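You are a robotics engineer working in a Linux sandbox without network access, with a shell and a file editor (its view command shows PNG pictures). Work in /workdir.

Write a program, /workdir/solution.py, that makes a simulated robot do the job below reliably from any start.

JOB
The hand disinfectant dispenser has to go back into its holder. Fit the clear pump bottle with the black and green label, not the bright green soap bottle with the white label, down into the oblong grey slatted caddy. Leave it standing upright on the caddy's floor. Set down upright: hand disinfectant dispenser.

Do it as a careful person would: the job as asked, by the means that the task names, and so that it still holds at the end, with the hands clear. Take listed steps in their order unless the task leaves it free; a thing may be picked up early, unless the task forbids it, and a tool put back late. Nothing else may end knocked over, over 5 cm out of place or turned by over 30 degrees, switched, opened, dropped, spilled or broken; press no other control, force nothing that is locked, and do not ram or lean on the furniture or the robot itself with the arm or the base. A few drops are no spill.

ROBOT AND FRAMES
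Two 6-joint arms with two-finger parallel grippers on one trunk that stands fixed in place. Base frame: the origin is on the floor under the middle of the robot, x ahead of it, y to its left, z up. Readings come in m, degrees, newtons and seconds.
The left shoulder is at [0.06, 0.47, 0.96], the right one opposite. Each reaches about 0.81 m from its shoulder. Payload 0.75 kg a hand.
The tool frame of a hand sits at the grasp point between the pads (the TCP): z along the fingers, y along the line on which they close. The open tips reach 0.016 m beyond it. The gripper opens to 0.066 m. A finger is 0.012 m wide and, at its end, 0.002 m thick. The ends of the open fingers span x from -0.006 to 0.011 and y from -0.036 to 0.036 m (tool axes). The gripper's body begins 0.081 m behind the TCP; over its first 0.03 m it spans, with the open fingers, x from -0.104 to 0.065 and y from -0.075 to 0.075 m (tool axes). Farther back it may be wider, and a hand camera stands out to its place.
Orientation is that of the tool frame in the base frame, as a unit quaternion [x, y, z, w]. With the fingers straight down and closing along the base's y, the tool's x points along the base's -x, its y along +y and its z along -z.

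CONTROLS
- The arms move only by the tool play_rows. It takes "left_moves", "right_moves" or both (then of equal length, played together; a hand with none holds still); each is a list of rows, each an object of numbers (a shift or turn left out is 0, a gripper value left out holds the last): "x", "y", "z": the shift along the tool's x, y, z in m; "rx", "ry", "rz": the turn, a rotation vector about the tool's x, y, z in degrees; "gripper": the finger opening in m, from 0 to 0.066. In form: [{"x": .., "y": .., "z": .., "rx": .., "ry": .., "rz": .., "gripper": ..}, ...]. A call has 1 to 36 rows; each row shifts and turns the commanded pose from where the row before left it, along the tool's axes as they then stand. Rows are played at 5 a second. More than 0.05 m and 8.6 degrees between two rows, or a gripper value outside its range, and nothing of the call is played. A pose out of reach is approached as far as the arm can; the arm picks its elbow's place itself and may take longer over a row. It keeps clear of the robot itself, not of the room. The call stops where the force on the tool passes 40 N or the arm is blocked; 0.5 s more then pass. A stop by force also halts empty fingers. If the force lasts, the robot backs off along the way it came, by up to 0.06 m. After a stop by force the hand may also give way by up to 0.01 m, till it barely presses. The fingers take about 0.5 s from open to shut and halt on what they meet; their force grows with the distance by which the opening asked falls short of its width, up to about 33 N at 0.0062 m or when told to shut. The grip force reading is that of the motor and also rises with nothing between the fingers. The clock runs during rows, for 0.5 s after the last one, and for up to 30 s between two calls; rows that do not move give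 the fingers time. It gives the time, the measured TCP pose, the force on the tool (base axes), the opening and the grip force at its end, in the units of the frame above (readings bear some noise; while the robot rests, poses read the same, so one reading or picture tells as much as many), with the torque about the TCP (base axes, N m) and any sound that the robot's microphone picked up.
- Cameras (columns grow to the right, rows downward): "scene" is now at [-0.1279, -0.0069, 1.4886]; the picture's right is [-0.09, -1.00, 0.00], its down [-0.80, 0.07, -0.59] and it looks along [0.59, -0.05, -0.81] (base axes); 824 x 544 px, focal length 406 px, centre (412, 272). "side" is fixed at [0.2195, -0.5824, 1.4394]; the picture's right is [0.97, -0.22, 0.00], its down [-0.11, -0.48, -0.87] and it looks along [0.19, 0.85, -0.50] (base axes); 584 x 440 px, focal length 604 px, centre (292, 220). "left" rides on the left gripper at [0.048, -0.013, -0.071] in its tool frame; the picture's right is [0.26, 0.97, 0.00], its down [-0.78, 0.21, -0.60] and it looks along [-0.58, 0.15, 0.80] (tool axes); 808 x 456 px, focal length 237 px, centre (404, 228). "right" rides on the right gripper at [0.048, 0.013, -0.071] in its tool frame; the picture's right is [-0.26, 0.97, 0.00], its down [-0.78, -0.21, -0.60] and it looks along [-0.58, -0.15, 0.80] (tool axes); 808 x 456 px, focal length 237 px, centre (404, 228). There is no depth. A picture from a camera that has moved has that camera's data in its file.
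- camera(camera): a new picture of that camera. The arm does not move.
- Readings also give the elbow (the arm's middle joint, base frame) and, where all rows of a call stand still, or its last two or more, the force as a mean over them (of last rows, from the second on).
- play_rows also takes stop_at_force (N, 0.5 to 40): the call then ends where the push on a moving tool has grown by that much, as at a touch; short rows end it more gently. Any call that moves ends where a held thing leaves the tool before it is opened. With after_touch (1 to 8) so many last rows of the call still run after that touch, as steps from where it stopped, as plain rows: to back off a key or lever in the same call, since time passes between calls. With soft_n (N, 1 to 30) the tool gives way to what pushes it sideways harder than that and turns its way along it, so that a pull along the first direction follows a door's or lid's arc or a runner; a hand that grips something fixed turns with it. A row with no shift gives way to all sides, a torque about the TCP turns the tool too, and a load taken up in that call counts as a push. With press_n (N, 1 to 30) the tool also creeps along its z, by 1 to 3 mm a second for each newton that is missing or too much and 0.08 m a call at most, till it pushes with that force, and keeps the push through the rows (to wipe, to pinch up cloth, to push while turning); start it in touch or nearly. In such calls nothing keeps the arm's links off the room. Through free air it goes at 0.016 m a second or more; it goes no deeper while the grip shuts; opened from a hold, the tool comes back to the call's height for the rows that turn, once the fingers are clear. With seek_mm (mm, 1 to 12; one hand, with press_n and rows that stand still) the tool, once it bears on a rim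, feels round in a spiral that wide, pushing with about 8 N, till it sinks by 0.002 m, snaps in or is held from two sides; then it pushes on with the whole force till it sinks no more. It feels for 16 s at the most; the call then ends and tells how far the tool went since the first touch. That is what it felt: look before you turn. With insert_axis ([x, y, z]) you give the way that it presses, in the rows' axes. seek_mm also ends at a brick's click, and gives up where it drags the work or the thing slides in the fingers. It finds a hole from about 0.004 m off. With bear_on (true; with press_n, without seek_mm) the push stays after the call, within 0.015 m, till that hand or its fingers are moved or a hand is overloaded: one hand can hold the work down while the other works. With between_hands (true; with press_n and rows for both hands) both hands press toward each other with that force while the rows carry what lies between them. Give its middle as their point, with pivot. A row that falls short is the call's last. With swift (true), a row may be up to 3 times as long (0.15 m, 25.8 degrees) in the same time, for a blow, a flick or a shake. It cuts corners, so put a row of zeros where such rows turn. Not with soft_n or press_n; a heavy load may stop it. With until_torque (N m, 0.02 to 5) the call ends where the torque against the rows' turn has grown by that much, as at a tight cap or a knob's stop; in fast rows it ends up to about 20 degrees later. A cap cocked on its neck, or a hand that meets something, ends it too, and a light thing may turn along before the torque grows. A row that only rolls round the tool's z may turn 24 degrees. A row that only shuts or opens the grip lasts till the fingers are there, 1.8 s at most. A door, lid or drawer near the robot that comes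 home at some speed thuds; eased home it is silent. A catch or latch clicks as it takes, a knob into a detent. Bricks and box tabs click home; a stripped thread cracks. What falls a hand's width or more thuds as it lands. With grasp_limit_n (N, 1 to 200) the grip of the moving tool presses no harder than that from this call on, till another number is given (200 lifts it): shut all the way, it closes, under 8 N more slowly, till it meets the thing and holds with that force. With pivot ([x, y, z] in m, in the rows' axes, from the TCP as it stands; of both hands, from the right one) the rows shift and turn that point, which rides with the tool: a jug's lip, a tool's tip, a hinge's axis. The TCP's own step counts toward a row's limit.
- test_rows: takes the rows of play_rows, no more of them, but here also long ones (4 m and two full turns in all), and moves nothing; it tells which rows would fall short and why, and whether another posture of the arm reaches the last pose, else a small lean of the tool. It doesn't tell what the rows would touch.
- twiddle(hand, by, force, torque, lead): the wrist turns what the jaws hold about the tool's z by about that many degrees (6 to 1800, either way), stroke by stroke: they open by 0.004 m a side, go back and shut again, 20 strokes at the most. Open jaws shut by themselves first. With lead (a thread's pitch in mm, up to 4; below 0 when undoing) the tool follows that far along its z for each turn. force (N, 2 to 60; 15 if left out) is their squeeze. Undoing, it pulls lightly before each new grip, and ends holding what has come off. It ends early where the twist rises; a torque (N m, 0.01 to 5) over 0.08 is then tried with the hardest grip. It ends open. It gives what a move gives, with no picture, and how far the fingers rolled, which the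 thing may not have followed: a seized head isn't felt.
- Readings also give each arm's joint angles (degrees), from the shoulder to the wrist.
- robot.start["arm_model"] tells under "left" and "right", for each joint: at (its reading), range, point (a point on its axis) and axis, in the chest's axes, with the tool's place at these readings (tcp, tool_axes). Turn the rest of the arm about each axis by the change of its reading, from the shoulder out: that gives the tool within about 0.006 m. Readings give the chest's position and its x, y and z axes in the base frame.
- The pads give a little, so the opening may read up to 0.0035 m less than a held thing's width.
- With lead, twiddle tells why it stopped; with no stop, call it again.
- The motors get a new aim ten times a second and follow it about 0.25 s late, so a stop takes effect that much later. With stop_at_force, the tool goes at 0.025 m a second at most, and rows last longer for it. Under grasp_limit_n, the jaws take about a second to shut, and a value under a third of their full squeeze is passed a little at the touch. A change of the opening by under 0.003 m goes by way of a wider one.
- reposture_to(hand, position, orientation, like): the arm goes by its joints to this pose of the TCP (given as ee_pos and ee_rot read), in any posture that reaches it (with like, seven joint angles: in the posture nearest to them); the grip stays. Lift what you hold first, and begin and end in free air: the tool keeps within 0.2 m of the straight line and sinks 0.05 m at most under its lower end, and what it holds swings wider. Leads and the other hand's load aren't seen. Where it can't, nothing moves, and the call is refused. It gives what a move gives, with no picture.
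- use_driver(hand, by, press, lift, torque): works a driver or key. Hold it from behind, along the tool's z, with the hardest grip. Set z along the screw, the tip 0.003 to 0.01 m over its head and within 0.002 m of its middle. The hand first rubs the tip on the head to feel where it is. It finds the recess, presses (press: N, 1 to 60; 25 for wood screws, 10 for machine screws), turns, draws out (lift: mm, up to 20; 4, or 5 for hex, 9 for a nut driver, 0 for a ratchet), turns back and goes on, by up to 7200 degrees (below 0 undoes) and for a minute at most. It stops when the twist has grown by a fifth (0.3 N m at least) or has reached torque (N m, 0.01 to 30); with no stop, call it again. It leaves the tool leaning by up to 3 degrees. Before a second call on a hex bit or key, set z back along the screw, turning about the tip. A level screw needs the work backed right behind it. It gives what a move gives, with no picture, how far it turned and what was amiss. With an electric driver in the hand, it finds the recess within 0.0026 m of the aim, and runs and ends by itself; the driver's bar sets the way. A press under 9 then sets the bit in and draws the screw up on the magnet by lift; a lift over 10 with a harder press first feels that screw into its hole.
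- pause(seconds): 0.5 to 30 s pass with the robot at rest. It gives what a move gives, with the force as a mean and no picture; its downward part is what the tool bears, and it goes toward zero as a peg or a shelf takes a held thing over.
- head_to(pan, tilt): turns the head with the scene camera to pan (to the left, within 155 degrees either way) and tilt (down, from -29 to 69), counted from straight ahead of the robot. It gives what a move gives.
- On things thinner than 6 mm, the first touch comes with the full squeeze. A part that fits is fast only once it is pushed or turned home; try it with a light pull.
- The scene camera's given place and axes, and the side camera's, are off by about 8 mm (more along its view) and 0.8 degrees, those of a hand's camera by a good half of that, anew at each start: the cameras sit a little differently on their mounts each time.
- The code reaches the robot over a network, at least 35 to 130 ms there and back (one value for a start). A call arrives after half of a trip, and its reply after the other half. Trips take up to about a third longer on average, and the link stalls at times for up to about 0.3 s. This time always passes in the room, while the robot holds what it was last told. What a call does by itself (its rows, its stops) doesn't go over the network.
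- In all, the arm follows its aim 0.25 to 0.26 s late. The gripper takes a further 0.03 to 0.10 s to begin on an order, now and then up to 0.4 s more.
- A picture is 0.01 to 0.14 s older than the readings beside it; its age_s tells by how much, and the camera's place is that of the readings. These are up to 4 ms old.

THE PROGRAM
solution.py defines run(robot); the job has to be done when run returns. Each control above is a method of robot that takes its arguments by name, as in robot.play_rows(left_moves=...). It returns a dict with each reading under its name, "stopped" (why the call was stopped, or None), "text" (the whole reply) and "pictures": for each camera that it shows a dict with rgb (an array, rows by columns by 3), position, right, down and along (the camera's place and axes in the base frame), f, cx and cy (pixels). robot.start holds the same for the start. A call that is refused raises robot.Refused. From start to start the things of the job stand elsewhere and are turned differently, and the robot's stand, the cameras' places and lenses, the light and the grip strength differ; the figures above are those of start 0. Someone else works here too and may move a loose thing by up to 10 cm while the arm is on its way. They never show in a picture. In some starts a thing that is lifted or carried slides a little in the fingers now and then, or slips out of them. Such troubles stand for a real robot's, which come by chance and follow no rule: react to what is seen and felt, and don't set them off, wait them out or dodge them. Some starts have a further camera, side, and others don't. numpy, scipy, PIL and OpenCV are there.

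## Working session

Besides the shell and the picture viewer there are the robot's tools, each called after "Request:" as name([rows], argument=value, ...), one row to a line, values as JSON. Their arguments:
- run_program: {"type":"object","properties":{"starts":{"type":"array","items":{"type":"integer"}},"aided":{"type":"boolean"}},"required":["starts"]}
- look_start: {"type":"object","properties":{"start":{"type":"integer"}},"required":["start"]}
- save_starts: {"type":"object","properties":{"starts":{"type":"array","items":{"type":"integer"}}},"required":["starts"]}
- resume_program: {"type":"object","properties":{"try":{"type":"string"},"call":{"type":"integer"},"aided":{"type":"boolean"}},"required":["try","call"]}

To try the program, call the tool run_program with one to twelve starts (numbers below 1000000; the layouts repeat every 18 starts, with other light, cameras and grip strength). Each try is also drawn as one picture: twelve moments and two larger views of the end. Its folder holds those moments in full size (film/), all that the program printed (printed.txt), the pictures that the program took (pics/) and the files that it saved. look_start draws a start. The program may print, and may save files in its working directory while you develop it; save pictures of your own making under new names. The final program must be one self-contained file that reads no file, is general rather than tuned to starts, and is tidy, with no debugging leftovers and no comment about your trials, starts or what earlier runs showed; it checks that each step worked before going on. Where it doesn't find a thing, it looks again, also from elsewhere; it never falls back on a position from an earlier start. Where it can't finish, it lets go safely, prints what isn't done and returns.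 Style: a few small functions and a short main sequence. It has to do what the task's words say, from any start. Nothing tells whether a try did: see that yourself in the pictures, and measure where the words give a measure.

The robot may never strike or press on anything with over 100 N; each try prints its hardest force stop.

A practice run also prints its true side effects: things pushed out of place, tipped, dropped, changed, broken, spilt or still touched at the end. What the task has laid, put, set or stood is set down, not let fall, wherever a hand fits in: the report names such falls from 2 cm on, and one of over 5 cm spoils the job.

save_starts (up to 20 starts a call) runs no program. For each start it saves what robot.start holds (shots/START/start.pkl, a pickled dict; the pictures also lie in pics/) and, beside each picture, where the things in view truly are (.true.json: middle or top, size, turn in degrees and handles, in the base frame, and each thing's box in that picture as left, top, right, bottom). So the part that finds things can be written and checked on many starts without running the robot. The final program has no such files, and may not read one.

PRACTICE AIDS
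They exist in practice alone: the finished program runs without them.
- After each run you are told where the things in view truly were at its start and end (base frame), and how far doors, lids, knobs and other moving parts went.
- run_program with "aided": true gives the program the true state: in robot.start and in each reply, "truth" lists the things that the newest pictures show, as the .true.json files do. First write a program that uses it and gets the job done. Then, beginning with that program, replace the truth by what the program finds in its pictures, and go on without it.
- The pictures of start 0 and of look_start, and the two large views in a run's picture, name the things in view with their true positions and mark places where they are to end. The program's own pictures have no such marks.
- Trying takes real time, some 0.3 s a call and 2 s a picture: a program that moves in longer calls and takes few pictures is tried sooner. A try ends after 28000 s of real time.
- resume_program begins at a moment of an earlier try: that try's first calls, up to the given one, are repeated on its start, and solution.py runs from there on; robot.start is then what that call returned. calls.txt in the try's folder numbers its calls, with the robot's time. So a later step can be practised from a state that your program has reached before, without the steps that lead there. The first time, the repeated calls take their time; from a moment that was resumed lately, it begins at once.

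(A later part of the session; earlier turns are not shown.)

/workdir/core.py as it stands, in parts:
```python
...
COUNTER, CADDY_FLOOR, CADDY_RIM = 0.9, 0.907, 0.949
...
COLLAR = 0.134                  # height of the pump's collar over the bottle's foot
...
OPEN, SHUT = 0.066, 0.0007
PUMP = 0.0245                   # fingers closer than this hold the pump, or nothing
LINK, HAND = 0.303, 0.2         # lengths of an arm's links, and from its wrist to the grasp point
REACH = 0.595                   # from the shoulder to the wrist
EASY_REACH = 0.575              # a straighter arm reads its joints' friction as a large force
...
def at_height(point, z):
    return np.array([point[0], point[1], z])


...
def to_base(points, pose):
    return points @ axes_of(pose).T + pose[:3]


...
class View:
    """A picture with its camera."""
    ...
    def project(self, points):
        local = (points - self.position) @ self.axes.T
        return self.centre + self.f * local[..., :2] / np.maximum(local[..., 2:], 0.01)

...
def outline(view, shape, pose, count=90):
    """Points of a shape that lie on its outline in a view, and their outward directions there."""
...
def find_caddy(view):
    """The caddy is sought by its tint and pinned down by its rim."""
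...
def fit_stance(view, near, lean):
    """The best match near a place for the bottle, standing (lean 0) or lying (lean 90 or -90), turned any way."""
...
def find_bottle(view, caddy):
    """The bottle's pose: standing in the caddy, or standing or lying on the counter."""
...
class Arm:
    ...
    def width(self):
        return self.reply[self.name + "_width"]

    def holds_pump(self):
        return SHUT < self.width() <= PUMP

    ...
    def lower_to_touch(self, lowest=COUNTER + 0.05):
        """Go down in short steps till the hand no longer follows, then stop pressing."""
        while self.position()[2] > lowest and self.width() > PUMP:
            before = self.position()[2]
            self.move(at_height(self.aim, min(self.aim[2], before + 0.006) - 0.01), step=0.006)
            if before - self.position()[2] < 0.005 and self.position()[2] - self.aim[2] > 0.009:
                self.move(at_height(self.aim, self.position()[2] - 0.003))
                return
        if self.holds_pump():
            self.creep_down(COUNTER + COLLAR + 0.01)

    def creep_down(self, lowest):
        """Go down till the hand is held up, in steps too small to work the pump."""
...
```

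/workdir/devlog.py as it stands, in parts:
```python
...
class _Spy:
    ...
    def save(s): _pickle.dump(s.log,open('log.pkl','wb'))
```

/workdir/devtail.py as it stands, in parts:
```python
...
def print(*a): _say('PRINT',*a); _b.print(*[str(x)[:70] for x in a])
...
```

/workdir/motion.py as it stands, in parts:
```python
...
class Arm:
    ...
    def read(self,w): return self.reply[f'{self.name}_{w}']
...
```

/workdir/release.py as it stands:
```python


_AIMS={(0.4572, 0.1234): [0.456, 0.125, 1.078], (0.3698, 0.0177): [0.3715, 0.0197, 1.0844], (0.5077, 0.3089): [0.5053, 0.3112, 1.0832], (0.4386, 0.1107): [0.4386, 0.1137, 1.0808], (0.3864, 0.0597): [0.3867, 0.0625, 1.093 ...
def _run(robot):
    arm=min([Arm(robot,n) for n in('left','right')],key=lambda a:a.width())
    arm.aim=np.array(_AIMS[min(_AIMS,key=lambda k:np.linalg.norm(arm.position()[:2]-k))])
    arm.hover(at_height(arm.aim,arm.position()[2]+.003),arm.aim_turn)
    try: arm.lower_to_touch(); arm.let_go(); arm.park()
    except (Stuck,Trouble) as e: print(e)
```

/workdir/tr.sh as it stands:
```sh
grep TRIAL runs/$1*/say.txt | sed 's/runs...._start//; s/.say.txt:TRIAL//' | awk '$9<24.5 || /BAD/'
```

```bash
cd /workdir && python - <<'E'
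s=open('core.py').read()
s=s.replace("""        if self.holds_pump():
            self.creep_down(COUNTER + COLLAR + 0.01)
""","""        if PUMP_HEAD < self.width() <= PUMP:
            self.creep_down(COUNTER + COLLAR + 0.01)
""")
s=s.replace("""hold the pump, or nothing
""","""hold the pump, or nothing
PUMP_HEAD = 0.015               # closer still they hold its head, which must not be pushed down
""")
open('core.py','w').write(s)
E
cat core.py devtail.py release.py > solution.py; cut -c1-120 runs/062_start254/say.txt
```

```text
1 195.4s r _run [0.437 0.111 1.068] err [  6.   1. -22.] F [ -3.  -8. -10.] w 0.0166
2 196.1s r creep_down [0.437 0.112 1.069] err [  6.   2. -17.] F [12. 20.  6.] w 0.0166
3 196.9s r creep_down [0.437 0.112 1.067] err [  6.   2. -15.] F [14. 25.  9.] w 0.0166
4 197.7s r creep_down [0.437 0.112 1.066] err [  6.   2. -12.] F [14. 26. 11.] w 0.0166
5 198.5s r creep_down [0.437 0.112 1.065] err [ 5.  2. -9.] F [13. 23. 10.] w 0.0166
6 199.3s r creep_down [0.437 0.112 1.065] err [ 6.  2. -5.] F [13. 23. 11.] w 0.0164
7 200.4s r grip [0.436 0.111 1.058] err [  5.   1. -12.] F [ 3.  4. -0.] w 0.0659
8 201.3s r creep_down [0.436 0.112 1.055] err [  5.   1. -11.] F [ 8. 18.  6.] w 0.0659
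9 202.1s r creep_down [0.436 0.112 1.051] err [  5.   1. -11.] F [10. 18.  6.] w 0.0659
10 203.1s r back_away [0.441 0.108 1.04 ] err [  3.   3. -18.] F [12. 23.  4.] w 0.0659
11 204.1s r back_away [0.422 0.081 1.04 ] err [  9.   1. -17.] F [12. 20.  4.] w 0.0657
12 205.7s r back_away [0.363 0.019 1.04 ] err [  8.   2. -17.] F [ 8. 15.  2.] w 0.0659
13 206.8s r grip [0.362 0.018 1.039] err [  7.   1. -18.] F [ 7. 12. -1.] w 0.0
14 208.0s r grip [0.362 0.018 1.039] err [  7.   1. -17.] F [ 7. 16.  2.] w 0.0659
15 209.2s r park [0.36  0.017 1.127] err [  6.  -1. -23.] F [ 2.  0. -7.] w 0.0659
16 213.2s r park [ 0.332 -0.555  1.175] err [  2.  -5. -25.] F [ -5.   5. -10.] w 0.0659
```

Request:
resume_program(try="046_start246", call=17, aided=true)

```text
start 246: the program ran to its end; ended at 41 s after 13 calls; force stops 0; side effects: hand rub tipped; picture: runs/063_start246/film.png
truly, at the start (base frame, m): hand disinfectant bottle middle [0.431, 0.126, 0.974], turned -127.0 degrees; sink caddy top [0.51, -0.23, 0.907], turned -90.0 degrees; disinfectant pump middle [0.431, 0.135, 1.065], slid to -0.0 (shut 0.0, open 0.009); sink caddy middle [0.51, -0.23, 0.926], turned -90.0 degrees; teaspoon middle [0.62, 0.64, 0.907], turned -80.0 degrees; drip tray middle [0.51, -0.23, 0.908], turned -90.0 degrees; steel wool tuft middle [0.508, -0.294, 0.915], turned -90.0 degrees; measuring jug middle [0.665, 0.85, 0.972], turned -70.0 degrees; mug middle [0.66, 0.48, 0.947], turned -120.0 degrees; tumbler middle [0.76, 0.67, 0.946], turned -90.0 degrees
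truly, at the end (base frame, m): hand disinfectant bottle middle [0.411, 0.33, 0.925], turned -153.0 degrees; sink caddy top [0.51, -0.23, 0.907], turned -90.0 degrees; disinfectant pump middle [0.377, 0.415, 0.923], slid to -0.0 (shut 0.0, open 0.009); sink plug middle [0.41, -0.75, 0.913], turned -90.0 degrees; teaspoon middle [0.62, 0.64, 0.907], turned -80.0 degrees; mug middle [0.66, 0.48, 0.947], turned -120.0 degrees; steel wool tuft middle [0.508, -0.294, 0.915], turned -90.0 degrees
truly, parts that move: disinfectant pump slides from 0 (shut) to 9 (open) mm: -0 at the start, -0 to -0 on the way, -0 at the end; pan cupboard drawer slides from 0 (shut) to 595 (open) mm: 0 at the start, 0 to 0 on the way, 0 at the end
```

```bash
cd /workdir && cp core.py core_v9.py && cat core.py devtail.py hook.py > solution.py && python -c "import solution"
```

```text
(no output)
```

Request:
run_program(starts=[254,241,238,235,247], aided=true)

```text
start 254: the program ran to its end; ended at 303 s after 254 calls; force stops 0; side effects: none; picture: runs/064_start254/film.png
truly, at the start (base frame, m): hand disinfectant bottle middle [0.451, 0.117, 0.974], turned 38.0 degrees; sink caddy top [0.46, -0.08, 0.907], turned -90.0 degrees; steel wool tuft middle [0.458, -0.145, 0.915], turned -90.0 degrees; sink caddy middle [0.46, -0.08, 0.926], turned -90.0 degrees; disinfectant pump middle [0.449, 0.109, 1.065], slid to -0.0 (shut 0.0, open 0.009); drip tray middle [0.46, -0.08, 0.908], turned -90.0 degrees; teaspoon middle [0.57, 0.79, 0.907], turned -80.0 degrees; mug middle [0.61, 0.63, 0.947], turned -120.0 degrees; measuring jug middle [0.615, 1.0, 0.972], turned -70.0 degrees; store cupboard drawer middle [0.55, -0.092, 0.777], slid to 0.0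 (shut 0.0, open 0.595); tumbler middle [0.71, 0.82, 0.946], turned -90.0 degrees; dish brush middle [0.54, 0.42, 0.92], turned -90.0 degrees; pan cupboard drawer middle [0.55, 0.516, 0.777], slid to 0.0 (shut 0.0, open 0.595)
truly, at the end (base frame, m): hand disinfectant bottle middle [0.356, 0.085, 0.974], turned 1.0 degrees; sink caddy top [0.46, -0.08, 0.907], turned -90.0 degrees; sink plug middle [0.36, -0.6, 0.913], turned -90.0 degrees; dish brush middle [0.54, 0.42, 0.92], turned -90.0 degrees; mug middle [0.61, 0.63, 0.947], turned -120.0 degrees; teaspoon middle [0.57, 0.79, 0.907], turned -80.0 degrees
truly, parts that move: disinfectant pump slides from 0 (shut) to 9 (open) mm: -0 at the start, -0 to 1 on the way, -0 at the end; store cupboard drawer slides from 0 (shut) to 595 (open) mm: 0 at the start, 0 to 0 on the way, 0 at the end; pan cupboard drawer slides from 0 (shut) to 595 (open) mm: 0 at the start, 0 to 0 on the way, 0 at the end

start 241: the program ran to its end; ended at 308 s after 294 calls; force stops 0; side effects: none; picture: runs/064_start241/film.png
truly, at the start (base frame, m): hand disinfectant bottle middle [0.508, 0.291, 0.974], turned 30.0 degrees; sink caddy top [0.51, -0.03, 0.907], turned -90.0 degrees; disinfectant pump middle [0.504, 0.283, 1.065], slid to -0.0 (shut 0.0, open 0.009); steel wool tuft middle [0.508, -0.094, 0.915], turned -90.0 degrees; sink caddy middle [0.51, -0.03, 0.926], turned -90.0 degrees; drip tray middle [0.51, -0.03, 0.908], turned -90.0 degrees; dish brush middle [0.59, 0.47, 0.92], turned -90.0 degrees
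truly, at the end (base frame, m): hand disinfectant bottle middle [0.398, 0.27, 0.974], turned -118.0 degrees; sink caddy top [0.51, -0.03, 0.907], turned -90.0 degrees; sink plug middle [0.41, -0.55, 0.913], turned -90.0 degrees; disinfectant pump middle [0.397, 0.278, 1.065], slid to -0.0 (shut 0.0, open 0.009); dish brush middle [0.59, 0.47, 0.92], turned -90.0 degrees; sink plug middle [0.41, -0.85, 0.913], turned -90.0 degrees; mug middle [0.66, 0.68, 0.947], turned -120.0 degrees
truly, parts that move: disinfectant pump slides from 0 (shut) to 9 (open) mm: -0 at the start, -0 to 5.9 on the way, -0 at the end; store cupboard drawer slides from 0 (shut) to 595 (open) mm: 0 at the start, 0 to 0 on the way, 0 at the end; pan cupboard drawer slides from 0 (shut) to 595 (open) mm: 0 at the start, 0 to 0 on the way, 0 at the end

start 238: the program ran to its end; ended at 294 s after 259 calls; force stops 0; side effects: none; picture: runs/064_start238/film.png
truly, at the start (base frame, m): hand disinfectant bottle middle [0.37, 0.233, 0.974], turned -15.0 degrees; sink caddy top [0.46, -0.03, 0.907], turned -90.0 degrees; disinfectant pump middle [0.362, 0.23, 1.065], slid to -0.0 (shut 0.0, open 0.009); steel wool tuft middle [0.458, -0.095, 0.915], turned -90.0 degrees; sink caddy middle [0.46, -0.03, 0.926], turned -90.0 degrees; drip tray middle [0.46, -0.03, 0.908], turned -90.0 degrees; dish brush middle [0.54, 0.47, 0.92], turned -90.0 degrees; store cupboard drawer middle [0.55, -0.042, 0.777], slid to 0.0 (shut 0.0, open 0.595)
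truly, at the end (base frame, m): hand disinfectant bottle middle [0.392, 0.232, 0.974], turned -139.0 degrees; sink caddy top [0.46, -0.03, 0.907], turned -90.0 degrees; sink plug middle [0.36, -0.55, 0.913], turned -90.0 degrees; disinfectant pump middle [0.394, 0.241, 1.065], slid to -0.0 (shut 0.0, open 0.009); dish brush middle [0.54, 0.47, 0.92], turned -90.0 degrees; mug middle [0.61, 0.68, 0.947], turned -120.0 degrees; sink plug middle [0.36, -0.85, 0.913], turned -90.0 degrees
truly, parts that move: disinfectant pump slides from 0 (shut) to 9 (open) mm: -0 at the start, -0 to 1.2 on the way, -0 at the end; store cupboard drawer slides from 0 (shut) to 595 (open) mm: 0 at the start, 0 to 0 on the way, 0 at the end; pan cupboard drawer slides from 0 (shut) to 595 (open) mm: 0 at the start, 0 to 0 on the way, 0 at the end

start 235: the program ran to its end; ended at 298 s after 249 calls; force stops 0; side effects: none; picture: runs/064_start235/film.png
truly, at the start (base frame, m): hand disinfectant bottle middle [0.374, -0.002, 0.974], turned 25.0 degrees; sink caddy top [0.51, -0.13, 0.907], turned -90.0 degrees; disinfectant pump middle [0.37, -0.01, 1.065], slid to -0.0 (shut 0.0, open 0.009); sink caddy middle [0.51, -0.13, 0.926], turned -90.0 degrees; steel wool tuft middle [0.508, -0.195, 0.915], turned -90.0 degrees; drip tray middle [0.51, -0.13, 0.908], turned -90.0 degrees; dish brush middle [0.59, 0.37, 0.92], turned -90.0 degrees
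truly, at the end (base frame, m): hand disinfectant bottle middle [0.371, 0.005, 0.974], turned -57.0 degrees; sink caddy top [0.51, -0.13, 0.907], turned -90.0 degrees; sink plug middle [0.41, -0.65, 0.913], turned -90.0 degrees; mug middle [0.66, 0.58, 0.947], turned -120.0 degrees; dish brush middle [0.59, 0.37, 0.92], turned -90.0 degrees; teaspoon middle [0.62, 0.74, 0.907], turned -80.0 degrees
truly, parts that move: disinfectant pump slides from 0 (shut) to 9 (open) mm: -0 at the start, -0 to 0.5 on the way, -0 at the end; store cupboard drawer slides from 0 (shut) to 595 (open) mm: 0 at the start, 0 to 0 on the way, 0 at the end

start 247: the program ran to its end; ended at 259 s after 226 calls; force stops 0; side effects: none; picture: runs/064_start247/film.png
truly, at the start (base frame, m): hand disinfectant bottle middle [0.391, 0.121, 0.974], turned 34.0 degrees; sink caddy top [0.46, -0.08, 0.907], turned -90.0 degrees; disinfectant pump middle [0.388, 0.113, 1.065], slid to -0.0 (shut 0.0, open 0.009); steel wool tuft middle [0.458, -0.145, 0.915], turned -90.0 degrees; sink caddy middle [0.46, -0.08, 0.926], turned -90.0 degrees; drip tray middle [0.46, -0.08, 0.908], turned -90.0 degrees; dish brush middle [0.54, 0.42, 0.92], turned -90.0 degrees; store cupboard drawer middle [0.55, -0.092, 0.777], slid to 0.0 (shut 0.0, open 0.595)
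truly, at the end (base frame, m): hand disinfectant bottle middle [0.32, 0.037, 0.974], turned -80.0 degrees; sink caddy top [0.46, -0.08, 0.907], turned -90.0 degrees; sink plug middle [0.36, -0.6, 0.913], turned -90.0 degrees; dish brush middle [0.54, 0.42, 0.92], turned -90.0 degrees; mug middle [0.61, 0.63, 0.947], turned -120.0 degrees; teaspoon middle [0.57, 0.79, 0.907], turned -80.0 degrees
truly, parts that move: disinfectant pump slides from 0 (shut) to 9 (open) mm: -0 at the start, -0 to 0.8 on the way, -0 at the end; store cupboard drawer slides from 0 (shut) to 595 (open) mm: 0 at the start, 0 to 0 on the way, 0 at the end
```

```bash
cd /workdir && sh tr.sh 064; grep -c TRIAL runs/064*/say.txt
```

```text
235 0 l back 30 call 107 w 20.4 z 1.073>1.058 up 14 tilt 1 -> moved 2 up 0 tilt 0 n13 OK
235 0 l back 30 call 167 w 22.4 z 1.070>1.049 up 21 tilt 3 -> moved 6 up 0 tilt 0 n11 OK
235 0 l back 30 call 225 w 22.0 z 1.070>1.054 up 20 tilt 12 -> moved 12 up 0 tilt 0 n10 OK
238 0 l back 35 call 113 w 22.0 z 1.079>1.059 up 21 tilt 1 -> moved 4 up 0 tilt 0 n10 OK
238 0 l back 35 call 146 w 20.9 z 1.079>1.062 up 16 tilt 1 -> moved 5 up 0 tilt 0 n10 OK
238 0 l back 35 call 178 w 22.3 z 1.073>1.055 up 19 tilt 1 -> moved 5 up 0 tilt 0 n9 OK
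238 0 l back 30 call 235 w 22.3 z 1.076>1.056 up 20 tilt 1 -> moved 4 up 0 tilt 0 n9 OK
241 0 l back 30 call 41 w 22.2 z 1.065>1.049 up 20 tilt 8 -> moved 13 up 0 tilt 0 n12 OK
241 0 l back 35 call 75 w 22.2 z 1.062>1.050 up 14 tilt 0 -> moved 3 up 0 tilt 0 n13 OK
241 0 l back 35 call 133 w 21.5 z 1.062>1.047 up 21 tilt 14 -> moved 39 up 0 tilt 0 n12 OK
241 0 l back 35 call 164 w 22.2 z 1.069>1.046 up 25 tilt 4 -> moved 2 up 0 tilt 0 n13 OK
241 0 l back 35 call 201 w 22.2 z 1.075>1.052 up 26 tilt 4 -> moved 6 up 0 tilt 0 n11 OK
241 0 l back 30 call 230 w 5.5 z 1.073>1.077 up 13 tilt 4 -> moved 6 up 0 tilt 0 n17 OK
241 0 l back 30 call 294 w 4.3 z 1.085>1.088 up 10 tilt 1 -> moved 3 up 0 tilt 0 n16 OK
247 0 l back 30 call 156 w 19.0 z 1.075>1.058 up 17 tilt 2 -> moved 5 up 0 tilt 0 n10 OK
254 0 r back 30 call 143 w 8.3 z 1.058>1.059 up 2 tilt 5 -> moved 5 up 0 tilt 0 n14 OK
254 0 l back 35 call 176 w 19.8 z 1.063>1.050 up 16 tilt 8 -> moved 9 up 0 tilt 0 n12 OK
254 0 l back 30 call 230 w 22.5 z 1.058>1.056 up 5 tilt 10 -> moved 30 up 0 tilt 0 n33 OK
runs/064_start235/say.txt:9
runs/064_start238/say.txt:9
runs/064_start241/say.txt:9
runs/064_start247/say.txt:9
runs/064_start254/say.txt:9
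```

```bash
cd /workdir && cp core.py solution.py && python -c "import solution" && awk 'length>120' solution.py | wc -l; grep -n -i "truth\|open(\|pickle\|start 0\|trial" solution.py; python -m pyflakes solution.py 2>&1 | head
```

```text
0
228:        def misfit(trial):
229:            off = ((view.project(to_base(points, first + trial @ moves)) - edges) * normals).sum(1)
230:            return np.r_[0.7 * weights * off / (1 + (3 * off / reach) ** 2) ** 0.375, trial]
python3.13: No module named pyflakes
```

Request:
run_program(starts=[260,261,262,263,264,265,266,267,268,269,270,271])

```text
start 260: the program ran to its end; ended at 50 s after 39 calls; force stops 0; side effects: none; picture: runs/065_start260/film.png
truly, at the start (base frame, m): hand disinfectant bottle middle [0.563, 0.205, 0.974], turned 179.0 degrees; sink caddy top [0.51, -0.03, 0.907], turned -90.0 degrees; steel wool tuft middle [0.508, -0.094, 0.915], turned -90.0 degrees; sink caddy middle [0.51, -0.03, 0.926], turned -90.0 degrees; drip tray middle [0.51, -0.03, 0.908], turned -90.0 degrees; disinfectant pump middle [0.57, 0.21, 1.065], slid to -0.0 (shut 0.0, open 0.009)
truly, at the end (base frame, m): hand disinfectant bottle middle [0.509, -0.013, 0.981], turned 94.0 degrees; sink caddy top [0.511, -0.031, 0.907], turned -90.0 degrees; sink plug middle [0.41, -0.55, 0.913], turned -90.0 degrees; dish brush middle [0.59, 0.47, 0.92], turned -90.0 degrees; sink plug middle [0.41, -0.85, 0.913], turned -90.0 degrees; mug middle [0.66, 0.68, 0.947], turned -120.0 degrees
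truly, parts that move: disinfectant pump slides from 0 (shut) to 9 (open) mm: -0 at the start, -0 to -0 on the way, -0 at the end; store cupboard drawer slides from 0 (shut) to 595 (open) mm: 0 at the start, 0 to 0 on the way, 0 at the end; pan cupboard drawer slides from 0 (shut) to 595 (open) mm: 0 at the start, 0 to 0 on the way, 0 at the end; washing-up liquid flip lid turns from 0 (shut) to 150 (open) degrees: -0 at the start, -0 to -0 on the way, -0 at the end
The dispenser stands in the caddy.

start 261: the program ran to its end; ended at 54 s after 45 calls; force stops 0; side effects: none; picture: runs/065_start261/film.png
truly, at the start (base frame, m): hand disinfectant bottle middle [0.365, 0.072, 0.974], turned -172.0 degrees; sink caddy top [0.46, -0.13, 0.907], turned -90.0 degrees; disinfectant pump middle [0.371, 0.078, 1.065], slid to -0.0 (shut 0.0, open 0.009); sink caddy middle [0.46, -0.13, 0.926], turned -90.0 degrees; drip tray middle [0.46, -0.13, 0.908], turned -90.0 degrees; steel wool tuft middle [0.458, -0.195, 0.915], turned -90.0 degrees; dish brush middle [0.54, 0.37, 0.92], turned -90.0 degrees; store cupboard drawer middle [0.55, -0.142, 0.777], slid to 0.0 (shut 0.0, open 0.595)
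truly, at the end (base frame, m): hand disinfectant bottle middle [0.468, -0.124, 0.981], turned -95.0 degrees; sink caddy top [0.46, -0.13, 0.907], turned -90.0 degrees; sink plug middle [0.36, -0.65, 0.913], turned -90.0 degrees; mug middle [0.61, 0.58, 0.947], turned -120.0 degrees; dish brush middle [0.54, 0.37, 0.92], turned -90.0 degrees; teaspoon middle [0.57, 0.74, 0.907], turned -80.0 degrees; rubber glove middle [0.657, -0.415, 0.924]
truly, parts that move: disinfectant pump slides from 0 (shut) to 9 (open) mm: -0 at the start, -0 to -0 on the way, -0 at the end; store cupboard drawer slides from 0 (shut) to 595 (open) mm: 0 at the start, 0 to 0 on the way, 0 at the end
The dispenser stands in the caddy.

start 262: the program ran to its end; ended at 52 s after 43 calls; force stops 0; side effects: none; picture: runs/065_start262/film.png
truly, at the start (base frame, m): hand disinfectant bottle middle [0.432, 0.161, 0.974], turned 121.0 degrees; sink caddy top [0.46, -0.08, 0.907], turned -90.0 degrees; disinfectant pump middle [0.44, 0.157, 1.065], slid to -0.0 (shut 0.0, open 0.009); sink caddy middle [0.46, -0.08, 0.926], turned -90.0 degrees; steel wool tuft middle [0.458, -0.144, 0.915], turned -90.0 degrees; drip tray middle [0.46, -0.08, 0.908], turned -90.0 degrees; dish brush middle [0.54, 0.42, 0.92], turned -90.0 degrees; store cupboard drawer middle [0.55, -0.092, 0.777], slid to 0.0 (shut 0.0, open 0.595); dish cloth middle [0.711, 0.119, 0.914], its own corners [[0.672, 0.15, 0.901], [0.628, 0.075, 0.902], [0.794, 0.048, 0.901], [0.803, 0.218, 0.904]], 29% lying open
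truly, at the end (base frame, m): hand disinfectant bottle middle [0.46, -0.061, 0.981], turned 95.0 degrees; sink caddy top [0.46, -0.08, 0.907], turned -90.0 degrees; sink plug middle [0.36, -0.6, 0.913], turned -90.0 degrees; dish brush middle [0.54, 0.42, 0.92], turned -90.0 degrees; mug middle [0.61, 0.63, 0.947], turned -120.0 degrees; teaspoon middle [0.57, 0.79, 0.907], turned -80.0 degrees
truly, parts that move: disinfectant pump slides from 0 (shut) to 9 (open) mm: -0 at the start, -0 to -0 on the way, -0 at the end; store cupboard drawer slides from 0 (shut) to 595 (open) mm: 0 at the start, 0 to 0 on the way, 0 at the end; pan cupboard drawer slides from 0 (shut) to 595 (open) mm: 0 at the start, 0 to 0 on the way, 0 at the end
The dispenser stands in the caddy.

start 263: the program ran to its end; ended at 109 s after 81 calls; force stops 0; side effects: none; picture: runs/065_start263/film.png
truly, at the start (base frame, m): hand disinfectant bottle middle [0.361, 0.139, 0.974], turned -122.0 degrees; sink caddy top [0.51, -0.13, 0.907], turned -90.0 degrees; disinfectant pump middle [0.36, 0.148, 1.065], slid to -0.0 (shut 0.0, open 0.009); sink caddy middle [0.51, -0.13, 0.926], turned -90.0 degrees; steel wool tuft middle [0.508, -0.195, 0.915], turned -90.0 degrees; drip tray middle [0.51, -0.13, 0.908], turned -90.0 degrees; dish brush middle [0.59, 0.37, 0.92], turned -90.0 degrees
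truly, at the end (base frame, m): hand disinfectant bottle middle [0.498, -0.108, 0.981], turned -93.0 degrees; sink caddy top [0.51, -0.13, 0.907], turned -90.0 degrees; sink plug middle [0.41, -0.65, 0.913], turned -90.0 degrees; mug middle [0.66, 0.58, 0.947], turned -120.0 degrees; dish brush middle [0.59, 0.37, 0.92], turned -90.0 degrees; teaspoon middle [0.62, 0.74, 0.907], turned -80.0 degrees
truly, parts that move: disinfectant pump slides from 0 (shut) to 9 (open) mm: -0 at the start, -0 to 3.7 on the way, -0 at the end; store cupboard drawer slides from 0 (shut) to 595 (open) mm: 0 at the start, 0 to 0 on the way, 0 at the end; pan cupboard drawer slides from 0 (shut) to 595 (open) mm: 0 at the start, 0 to 0 on the way, 0 at the end
Trouble: stopped in row 3 (right hand): the held thing left the tool; the commanded pose is now the measured one
Trouble: the fingers did not close on the bottle's collar
The dispenser stands in the caddy.

start 264: the program ran to its end; ended at 57 s after 48 calls; force stops 0; side effects: none; picture: runs/065_start264/film.png
truly, at the start (base frame, m): hand disinfectant bottle middle [0.431, 0.126, 0.974], turned -127.0 degrees; sink caddy top [0.51, -0.23, 0.907], turned -90.0 degrees; sink caddy middle [0.51, -0.23, 0.926], turned -90.0 degrees; steel wool tuft middle [0.508, -0.294, 0.915], turned -90.0 degrees; drip tray middle [0.51, -0.23, 0.908], turned -90.0 degrees; teaspoon middle [0.62, 0.64, 0.907], turned -80.0 degrees; measuring jug middle [0.665, 0.85, 0.972], turned -70.0 degrees; disinfectant pump middle [0.431, 0.135, 1.065], slid to -0.0 (shut 0.0, open 0.009); mug middle [0.66, 0.48, 0.947], turned -120.0 degrees; store cupboard drawer middle [0.6, -0.242, 0.777], slid to 0.0 (shut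 0.0, open 0.595); tumbler middle [0.76, 0.67, 0.946], turned -90.0 degrees
truly, at the end (base frame, m): hand disinfectant bottle middle [0.514, -0.212, 0.981], turned -88.0 degrees; sink caddy top [0.51, -0.23, 0.907], turned -90.0 degrees; sink plug middle [0.41, -0.75, 0.913], turned -90.0 degrees; disinfectant pump middle [0.509, -0.205, 1.072], slid to -0.0 (shut 0.0, open 0.009); steel wool tuft middle [0.509, -0.294, 0.915], turned -90.0 degrees; teaspoon middle [0.62, 0.64, 0.907], turned -80.0 degrees; mug middle [0.66, 0.48, 0.947], turned -120.0 degrees
truly, parts that move: disinfectant pump slides from 0 (shut) to 9 (open) mm: -0 at the start, -0 to -0 on the way, -0 at the end; store cupboard drawer slides from 0 (shut) to 595 (open) mm: 0 at the start, 0 to 0 on the way, 0 at the end; pan cupboard drawer slides from 0 (shut) to 595 (open) mm: 0 at the start, 0 to 0 on the way, 0 at the end
The dispenser stands in the caddy.

start 265: the program ran to its end; ended at 90 s after 71 calls; force stops 0; side effects: none; picture: runs/065_start265/film.png
truly, at the start (base frame, m): hand disinfectant bottle middle [0.391, 0.121, 0.974], turned 34.0 degrees; sink caddy top [0.46, -0.08, 0.907], turned -90.0 degrees; disinfectant pump middle [0.388, 0.113, 1.065], slid to -0.0 (shut 0.0, open 0.009); steel wool tuft middle [0.458, -0.145, 0.915], turned -90.0 degrees; sink caddy middle [0.46, -0.08, 0.926], turned -90.0 degrees; drip tray middle [0.46, -0.08, 0.908], turned -90.0 degrees; dish brush middle [0.54, 0.42, 0.92], turned -90.0 degrees; store cupboard drawer middle [0.55, -0.092, 0.777], slid to 0.0 (shut 0.0, open 0.595)
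truly, at the end (base frame, m): hand disinfectant bottle middle [0.468, -0.08, 0.981], turned 92.0 degrees; sink caddy top [0.46, -0.08, 0.907], turned -90.0 degrees; sink plug middle [0.36, -0.6, 0.913], turned -90.0 degrees; dish brush middle [0.54, 0.42, 0.92], turned -90.0 degrees; mug middle [0.61, 0.63, 0.947], turned -120.0 degrees; teaspoon middle [0.57, 0.79, 0.907], turned -80.0 degrees; sink plug middle [0.36, -0.9, 0.913], turned -90.0 degrees
truly, parts that move: disinfectant pump slides from 0 (shut) to 9 (open) mm: -0 at the start, -0 to 3.4 on the way, -0 at the end; store cupboard drawer slides from 0 (shut) to 595 (open) mm: 0 at the start, 0 to 0 on the way, 0 at the end
Trouble: the bottle slid in the fingers
The dispenser stands in the caddy.

start 266: the program ran to its end; ended at 60 s after 45 calls; force stops 0; side effects: none; picture: runs/065_start266/film.png
truly, at the start (base frame, m): hand disinfectant bottle middle [0.307, 0.243, 0.974], turned 4.0 degrees; sink caddy top [0.46, -0.08, 0.907], turned -90.0 degrees; disinfectant pump middle [0.3, 0.237, 1.065], slid to -0.0 (shut 0.0, open 0.009); sink caddy middle [0.46, -0.08, 0.926], turned -90.0 degrees; drip tray middle [0.46, -0.08, 0.908], turned -90.0 degrees; steel wool tuft middle [0.458, -0.145, 0.915], turned -90.0 degrees; dish brush middle [0.54, 0.42, 0.92], turned -90.0 degrees; store cupboard drawer middle [0.55, -0.092, 0.777], slid to 0.0 (shut 0.0, open 0.595)
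truly, at the end (base frame, m): hand disinfectant bottle middle [0.46, -0.061, 0.981], turned -79.0 degrees; sink caddy top [0.46, -0.08, 0.907], turned -90.0 degrees; sink plug middle [0.36, -0.6, 0.913], turned -90.0 degrees; dish brush middle [0.54, 0.42, 0.92], turned -90.0 degrees; mug middle [0.61, 0.63, 0.947], turned -120.0 degrees; teaspoon middle [0.57, 0.79, 0.907], turned -80.0 degrees
truly, parts that move: disinfectant pump slides from 0 (shut) to 9 (open) mm: -0 at the start, -0 to -0 on the way, -0 at the end; store cupboard drawer slides from 0 (shut) to 595 (open) mm: 0 at the start, 0 to 0 on the way, 0 at the end; pan cupboard drawer slides from 0 (shut) to 595 (open) mm: 0 at the start, 0 to 0 on the way, 0 at the end
The dispenser stands in the caddy.

start 267: the program ran to its end; ended at 53 s after 42 calls; force stops 0; side effects: none; picture: runs/065_start267/film.png
truly, at the start (base frame, m): hand disinfectant bottle middle [0.545, 0.256, 0.974], turned -146.0 degrees; sink caddy top [0.46, -0.03, 0.907], turned -90.0 degrees; disinfectant pump middle [0.548, 0.264, 1.065], slid to -0.0 (shut 0.0, open 0.009); steel wool tuft middle [0.458, -0.095, 0.915], turned -90.0 degrees; sink caddy middle [0.46, -0.03, 0.926], turned -90.0 degrees; drip tray middle [0.46, -0.03, 0.908], turned -90.0 degrees; dish brush middle [0.54, 0.47, 0.92], turned -90.0 degrees; store cupboard drawer middle [0.55, -0.042, 0.777], slid to 0.0 (shut 0.0, open 0.595); dish cloth middle [0.711, 0.169, 0.914], its own corners [[0.672, 0.2, 0.901], [0.628, 0.125, 0.902], [0.794, 0.098, 0.901], [0.803, 0.268, 0.904]], 29% lying open
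truly, at the end (base frame, m): hand disinfectant bottle middle [0.462, -0.025, 0.981], turned 88.0 degrees; sink caddy top [0.46, -0.03, 0.907], turned -90.0 degrees; sink plug middle [0.36, -0.55, 0.913], turned -90.0 degrees; dish brush middle [0.54, 0.47, 0.92], turned -90.0 degrees; mug middle [0.61, 0.68, 0.947], turned -120.0 degrees; sink plug middle [0.36, -0.85, 0.913], turned -90.0 degrees
truly, parts that move: disinfectant pump slides from 0 (shut) to 9 (open) mm: -0 at the start, -0 to -0 on the way, -0 at the end; store cupboard drawer slides from 0 (shut) to 595 (open) mm: 0 at the start, 0 to 0 on the way, 0 at the end; pan cupboard drawer slides from 0 (shut) to 595 (open) mm: 0 at the start, 0 to 0 on the way, 0 at the end; soap dispenser pump slides from 0 (shut) to 13 (open) mm: -0 at the start, -0 to -0 on the way, -0 at the end; washing-up liquid flip lid turns from 0 (shut) to 150 (open) degrees: -0 at the start, -0 to -0 on the way, -0 at the end
The dispenser stands in the caddy.

start 268: the program ran to its end; ended at 50 s after 42 calls; force stops 0; side effects: none; picture: runs/065_start268/film.png
truly, at the start (base frame, m): hand disinfectant bottle middle [0.547, 0.123, 0.974], turned -26.0 degrees; sink caddy top [0.51, -0.08, 0.907], turned -90.0 degrees; steel wool tuft middle [0.508, -0.145, 0.915], turned -90.0 degrees; sink caddy middle [0.51, -0.08, 0.926], turned -90.0 degrees; drip tray middle [0.51, -0.08, 0.908], turned -90.0 degrees; disinfectant pump middle [0.538, 0.121, 1.065], slid to -0.0 (shut 0.0, open 0.009); teaspoon middle [0.62, 0.79, 0.907], turned -80.0 degrees; mug middle [0.66, 0.63, 0.947], turned -120.0 degrees
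truly, at the end (base frame, m): hand disinfectant bottle middle [0.513, -0.062, 0.981], turned -71.0 degrees; sink caddy top [0.51, -0.08, 0.907], turned -90.0 degrees; sink plug middle [0.41, -0.6, 0.913], turned -90.0 degrees; dish brush middle [0.59, 0.42, 0.92], turned -90.0 degrees; mug middle [0.66, 0.63, 0.947], turned -120.0 degrees
truly, parts that move: disinfectant pump slides from 0 (shut) to 9 (open) mm: -0 at the start, -0 to -0 on the way, -0 at the end; store cupboard drawer slides from 0 (shut) to 595 (open) mm: 0 at the start, 0 to 0 on the way, 0 at the end; pan cupboard drawer slides from 0 (shut) to 595 (open) mm: 0 at the start, 0 to 0 on the way, 0 at the end; washing-up liquid flip lid turns from 0 (shut) to 150 (open) degrees: -0 at the start, -0 to -0 on the way, -0 at the end
The dispenser stands in the caddy.

start 269: the program ran to its end; ended at 92 s after 74 calls; force stops 0; side effects: none; picture: runs/065_start269/film.png
truly, at the start (base frame, m): hand disinfectant bottle middle [0.405, 0.198, 0.974], turned -86.0 degrees; sink caddy top [0.46, -0.18, 0.907], turned -90.0 degrees; sink caddy middle [0.46, -0.18, 0.926], turned -90.0 degrees; drip tray middle [0.46, -0.18, 0.908], turned -90.0 degrees; steel wool tuft middle [0.458, -0.244, 0.915], turned -90.0 degrees; teaspoon middle [0.57, 0.69, 0.907], turned -80.0 degrees; measuring jug middle [0.615, 0.9, 0.972], turned -70.0 degrees; mug middle [0.61, 0.53, 0.947], turned -120.0 degrees; disinfectant pump middle [0.399, 0.205, 1.065], slid to -0.0 (shut 0.0, open 0.009); store cupboard drawer middle [0.55, -0.192, 0.777], slid to 0.0 (shut 0.0, open 0.595); tumbler middle [0.71, 0.72, 0.946], turned -90.0 degrees
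truly, at the end (base frame, m): hand disinfectant bottle middle [0.464, -0.179, 0.981], turned -89.0 degrees; sink caddy top [0.46, -0.18, 0.907], turned -90.0 degrees; sink plug middle [0.36, -0.7, 0.913], turned -90.0 degrees; mug middle [0.61, 0.53, 0.947], turned -120.0 degrees; teaspoon middle [0.57, 0.69, 0.907], turned -80.0 degrees; disinfectant pump middle [0.459, -0.172, 1.072], slid to -0.0 (shut 0.0, open 0.009); rubber glove middle [0.657, -0.465, 0.924]; dish brush middle [0.54, 0.32, 0.92], turned -90.0 degrees; steel wool tuft middle [0.458, -0.244, 0.915], turned -90.0 degrees
truly, parts that move: disinfectant pump slides from 0 (shut) to 9 (open) mm: -0 at the start, -0 to -0 on the way, -0 at the end; store cupboard drawer slides from 0 (shut) to 595 (open) mm: 0 at the start, 0 to 0 on the way, 0 at the end; pan cupboard drawer slides from 0 (shut) to 595 (open) mm: 0 at the start, 0 to 0 on the way, 0 at the end
The dispenser stands in the caddy.

start 270: the program ran to its end; ended at 51 s after 38 calls; force stops 0; side effects: none; picture: runs/065_start270/film.png
truly, at the start (base frame, m): hand disinfectant bottle middle [0.415, 0.161, 0.974], turned 74.0 degrees; sink caddy top [0.51, -0.03, 0.907], turned -90.0 degrees; disinfectant pump middle [0.418, 0.153, 1.065], slid to -0.0 (shut 0.0, open 0.009); steel wool tuft middle [0.508, -0.094, 0.915], turned -90.0 degrees; sink caddy middle [0.51, -0.03, 0.926], turned -90.0 degrees; drip tray middle [0.51, -0.03, 0.908], turned -90.0 degrees; dish brush middle [0.59, 0.47, 0.92], turned -90.0 degrees
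truly, at the end (base frame, m): hand disinfectant bottle middle [0.512, -0.006, 0.981], turned 101.0 degrees; sink caddy top [0.51, -0.03, 0.907], turned -90.0 degrees; sink plug middle [0.41, -0.55, 0.913], turned -90.0 degrees; dish brush middle [0.59, 0.47, 0.92], turned -90.0 degrees; sink plug middle [0.41, -0.85, 0.913], turned -90.0 degrees; mug middle [0.66, 0.68, 0.947], turned -120.0 degrees
truly, parts that move: disinfectant pump slides from 0 (shut) to 9 (open) mm: -0 at the start, -0 to -0 on the way, -0 at the end; store cupboard drawer slides from 0 (shut) to 595 (open) mm: 0 at the start, 0 to 0 on the way, 0 at the end; pan cupboard drawer slides from 0 (shut) to 595 (open) mm: 0 at the start, 0 to 0 on the way, 0 at the end
The dispenser stands in the caddy.

start 271: the program ran to its end; ended at 51 s after 41 calls; force stops 0; side effects: none; picture: runs/065_start271/film.png
truly, at the start (base frame, m): hand disinfectant bottle middle [0.374, -0.002, 0.974], turned 25.0 degrees; sink caddy top [0.51, -0.13, 0.907], turned -90.0 degrees; disinfectant pump middle [0.37, -0.01, 1.065], slid to -0.0 (shut 0.0, open 0.009); steel wool tuft middle [0.508, -0.195, 0.915], turned -90.0 degrees; sink caddy middle [0.51, -0.13, 0.926], turned -90.0 degrees; drip tray middle [0.51, -0.13, 0.908], turned -90.0 degrees; store cupboard drawer middle [0.6, -0.142, 0.777], slid to 0.0 (shut 0.0, open 0.595)
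truly, at the end (base frame, m): hand disinfectant bottle middle [0.507, -0.12, 0.981], turned 89.0 degrees; sink caddy top [0.51, -0.13, 0.907], turned -90.0 degrees; sink plug middle [0.41, -0.65, 0.913], turned -90.0 degrees; mug middle [0.66, 0.58, 0.947], turned -120.0 degrees; dish brush middle [0.59, 0.37, 0.92], turned -90.0 degrees; teaspoon middle [0.62, 0.74, 0.907], turned -80.0 degrees
truly, parts that move: disinfectant pump slides from 0 (shut) to 9 (open) mm: -0 at the start, -0 to -0 on the way, -0 at the end; store cupboard drawer slides from 0 (shut) to 595 (open) mm: 0 at the start, 0 to 0 on the way, 0 at the end
The dispenser stands in the caddy.
```

View /workdir/runs/065_start263/film.png

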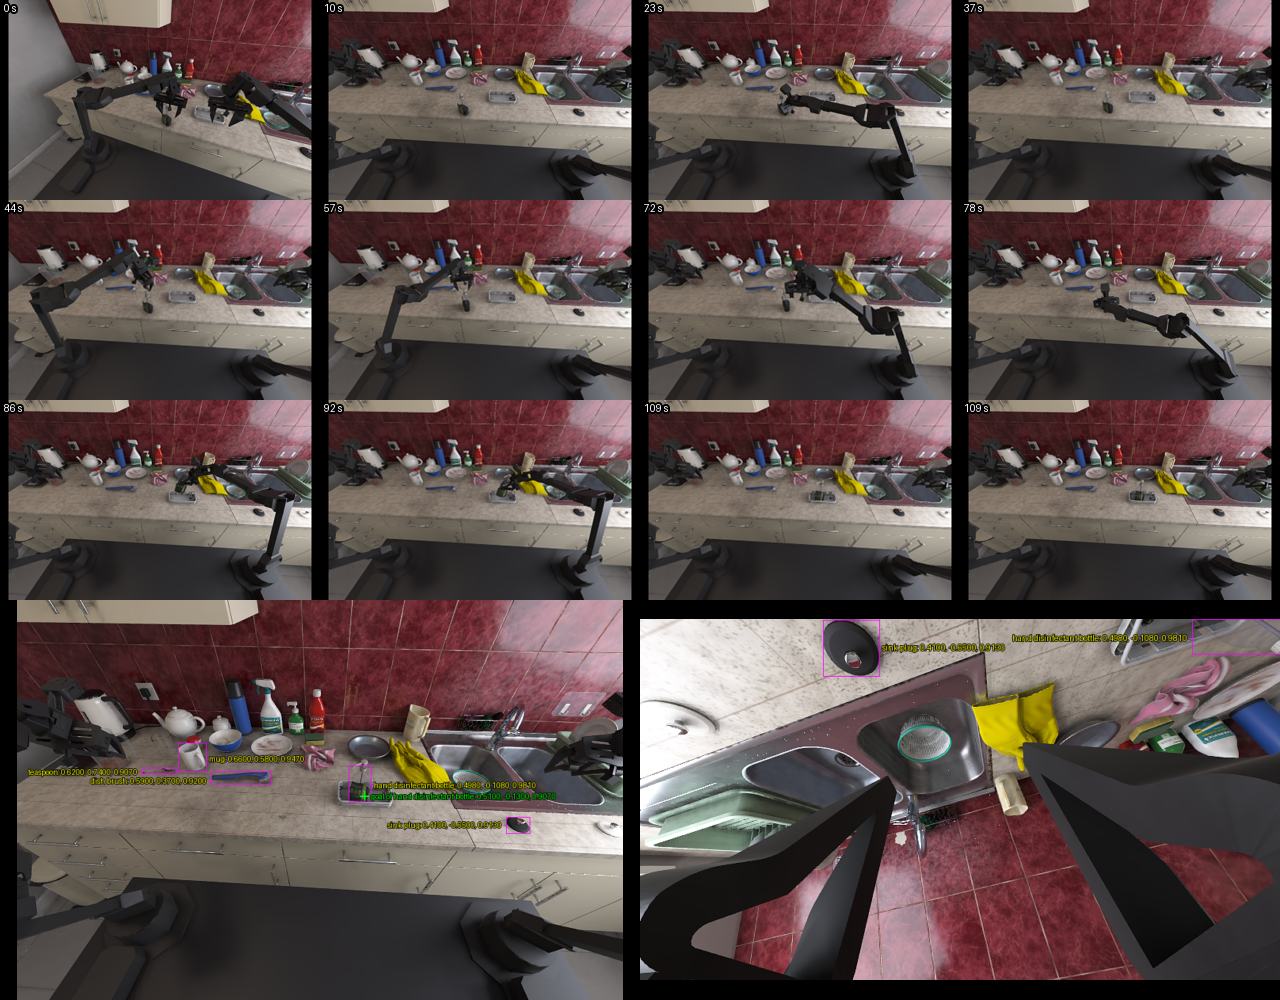

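```bash
cd /workdir && cut -c1-150 runs/065_start263/calls.txt; ls runs/065_start263/pics runs/065_start263/film
```

```text
1 1.1 s play_rows
2 4.3 s play_rows
3 5.1 s play_rows
4 8.3 s play_rows
5 9.6 s head_to
6 9.7 s camera
7 16.3 s play_rows
8 16.3 s camera
9 17.9 s play_rows
10 17.9 s camera
11 18.8 s play_rows
12 18.9 s camera
13 20.0 s play_rows
14 20.1 s camera
15 21.8 s play_rows
16 23.2 s play_rows
17 23.3 s camera
18 25.4 s play_rows
19 26.6 s play_rows
20 28.6 s play_rows
21 29.8 s play_rows
22 30.9 s play_rows
23 32.1 s play_rows
24 33.1 s play_rows
25 36.8 s play_rows
26 37.9 s head_to
27 38.0 s camera
28 44.0 s play_rows
29 46.6 s play_rows
30 48.0 s play_rows
31 48.0 s camera
32 50.3 s play_rows
33 52.4 s play_rows
34 53.8 s play_rows
35 55.0 s play_rows
36 57.0 s play_rows
37 58.2 s play_rows
38 59.4 s play_rows
39 60.9 s play_rows
40 63.9 s play_rows
41 65.0 s head_to
42 65.0 s camera
43 71.6 s play_rows
44 71.7 s camera
45 73.4 s play_rows
46 73.4 s camera
47 74.3 s play_rows
48 74.4 s camera
49 76.1 s play_rows
50 77.6 s play_rows
51 77.6 s camera
52 80.0 s play_rows
53 80.9 s play_rows
54 82.2 s play_rows
55 83.4 s play_rows
56 84.6 s play_rows
57 85.8 s play_rows
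58 85.8 s camera
59 86.9 s play_rows
60 87.0 s camera
61 88.3 s play_rows
62 89.3 s play_rows
63 90.3 s play_rows
64 91.2 s play_rows
65 92.2 s play_rows
66 93.2 s play_rows
67 94.2 s play_rows
68 95.1 s play_rows
69 96.1 s play_rows
70 97.1 s play_rows
71 97.8 s play_rows
72 98.8 s play_rows
73 99.8 s play_rows
74 100.8 s play_rows
75 101.9 s play_rows
76 103.1 s play_rows
77 103.2 s camera
78 104.7 s play_rows
79 108.0 s play_rows
80 109.1 s head_to
81 109.2 s camera
runs/065_start263/film:
00_0s.png
01_10s.png
02_23s.png
03_37s.png
04_44s.png
05_57s.png
06_72s.png
07_78s.png
08_86s.png
09_92s.png
10_109s.png
11_109s.png

runs/065_start263/pics:
000_left.json
000_left.png
000_right.json
000_right.png
000_scene.json
000_scene.png
000_side.json
000_side.png
007_scene.json
007_scene.png
010_right.json
010_right.png
012_right.json
012_right.png
014_right.json
014_right.png
016_right.json
016_right.png
020_scene.json
020_scene.png
032_scene.json
032_scene.png
037_left.json
037_left.png
051_scene.json
051_scene.png
054_right.json
054_right.png
056_right.json
056_right.png
058_right.json
058_right.png
062_scene.json
062_scene.png
070_scene.json
070_scene.png
072_scene.json
072_scene.png
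092_right.json
092_right.png
097_scene.json
097_scene.png
```

```bash
cd /workdir && cat > t47.py <<'E'
import json,numpy as np,cv2,sys
from PIL import Image
import core as C
np.set_printoptions(suppress=True,precision=3,linewidth=200)
def load(p):
    j=json.load(open(p+'.json')); j['rgb']=np.array(Image.open(p+'.png').convert('RGB')); return j
if __name__=='__main__':
    d='runs/065_start263/pics/'
    print(json.load(open(d+'032_scene.json')))
    tiles=[]
    for n in ('032_scene','051_scene'):
        pic=load(d+n); v=C.View(pic); c=C.find_caddy(v); b=C.find_bottle(v,c); print(n,b)
        for lean in (0,90,-90):
            m,p=C.fit_stance(v,C.at_height(b,C.COUNTER),lean); print('  ',lean,round(m,3),p)
            u=v.project(b[:3]).astype(int); x0,y0=u[0]-40,u[1]-70
            im=cv2.resize(pic['rgb'][y0:y0+100,x0:x0+80],None,fx=4,fy=4,interpolation=cv2.INTER_CUBIC)
            if lean==0: tiles.append(im.copy())
            pts,_=C.outline(v,C.BOTTLE,p)
            for q in v.project(C.to_base(pts,p)): cv2.circle(im,(int((q[0]-x0+.5)*4),int((q[1]-y0+.5)*4)),1,(255,0,0),-1)
            tiles.append(im)
    top=np.vstack([np.hstack(tiles[:4]),np.hstack(tiles[4:])])
    l=load(d+'037_left')['rgb']; l=cv2.resize(l,(1280,int(456*1280/808)))
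    Image.fromarray(np.vstack([top,l])).save('pics/a263.png')
E
python t47.py
```

```text
{'position': [-0.1183, 0.0047, 1.5017], 'right': [0.0527, -0.9986, 0.0], 'down': [-0.7052, -0.0372, -0.7081], 'along': [0.7071, 0.0373, -0.7062], 'f': 308.7, 'cx': 412.0, 'cy': 272.0, 'age_s': 0.027}
032_scene [  0.356   0.104   0.924 106.975  90.    -45.292]
   0 0.926 [  0.379   0.111   0.9   238.338   0.      0.   ]
   90 0.96 [  0.356   0.105   0.924 104.887  90.    -42.749]
   -90 0.659 [  0.411   0.118   0.924  98.363 -90.     -8.985]
051_scene [  0.398   0.124   0.9   196.62    0.      0.   ]
   0 0.952 [  0.398   0.124   0.9   196.815   0.      0.   ]
   90 0.528 [ 0.363  0.131  0.924 98.108 90.    -4.983]
   -90 0.576 [  0.429   0.142   0.924 100.407 -90.      0.542]
```

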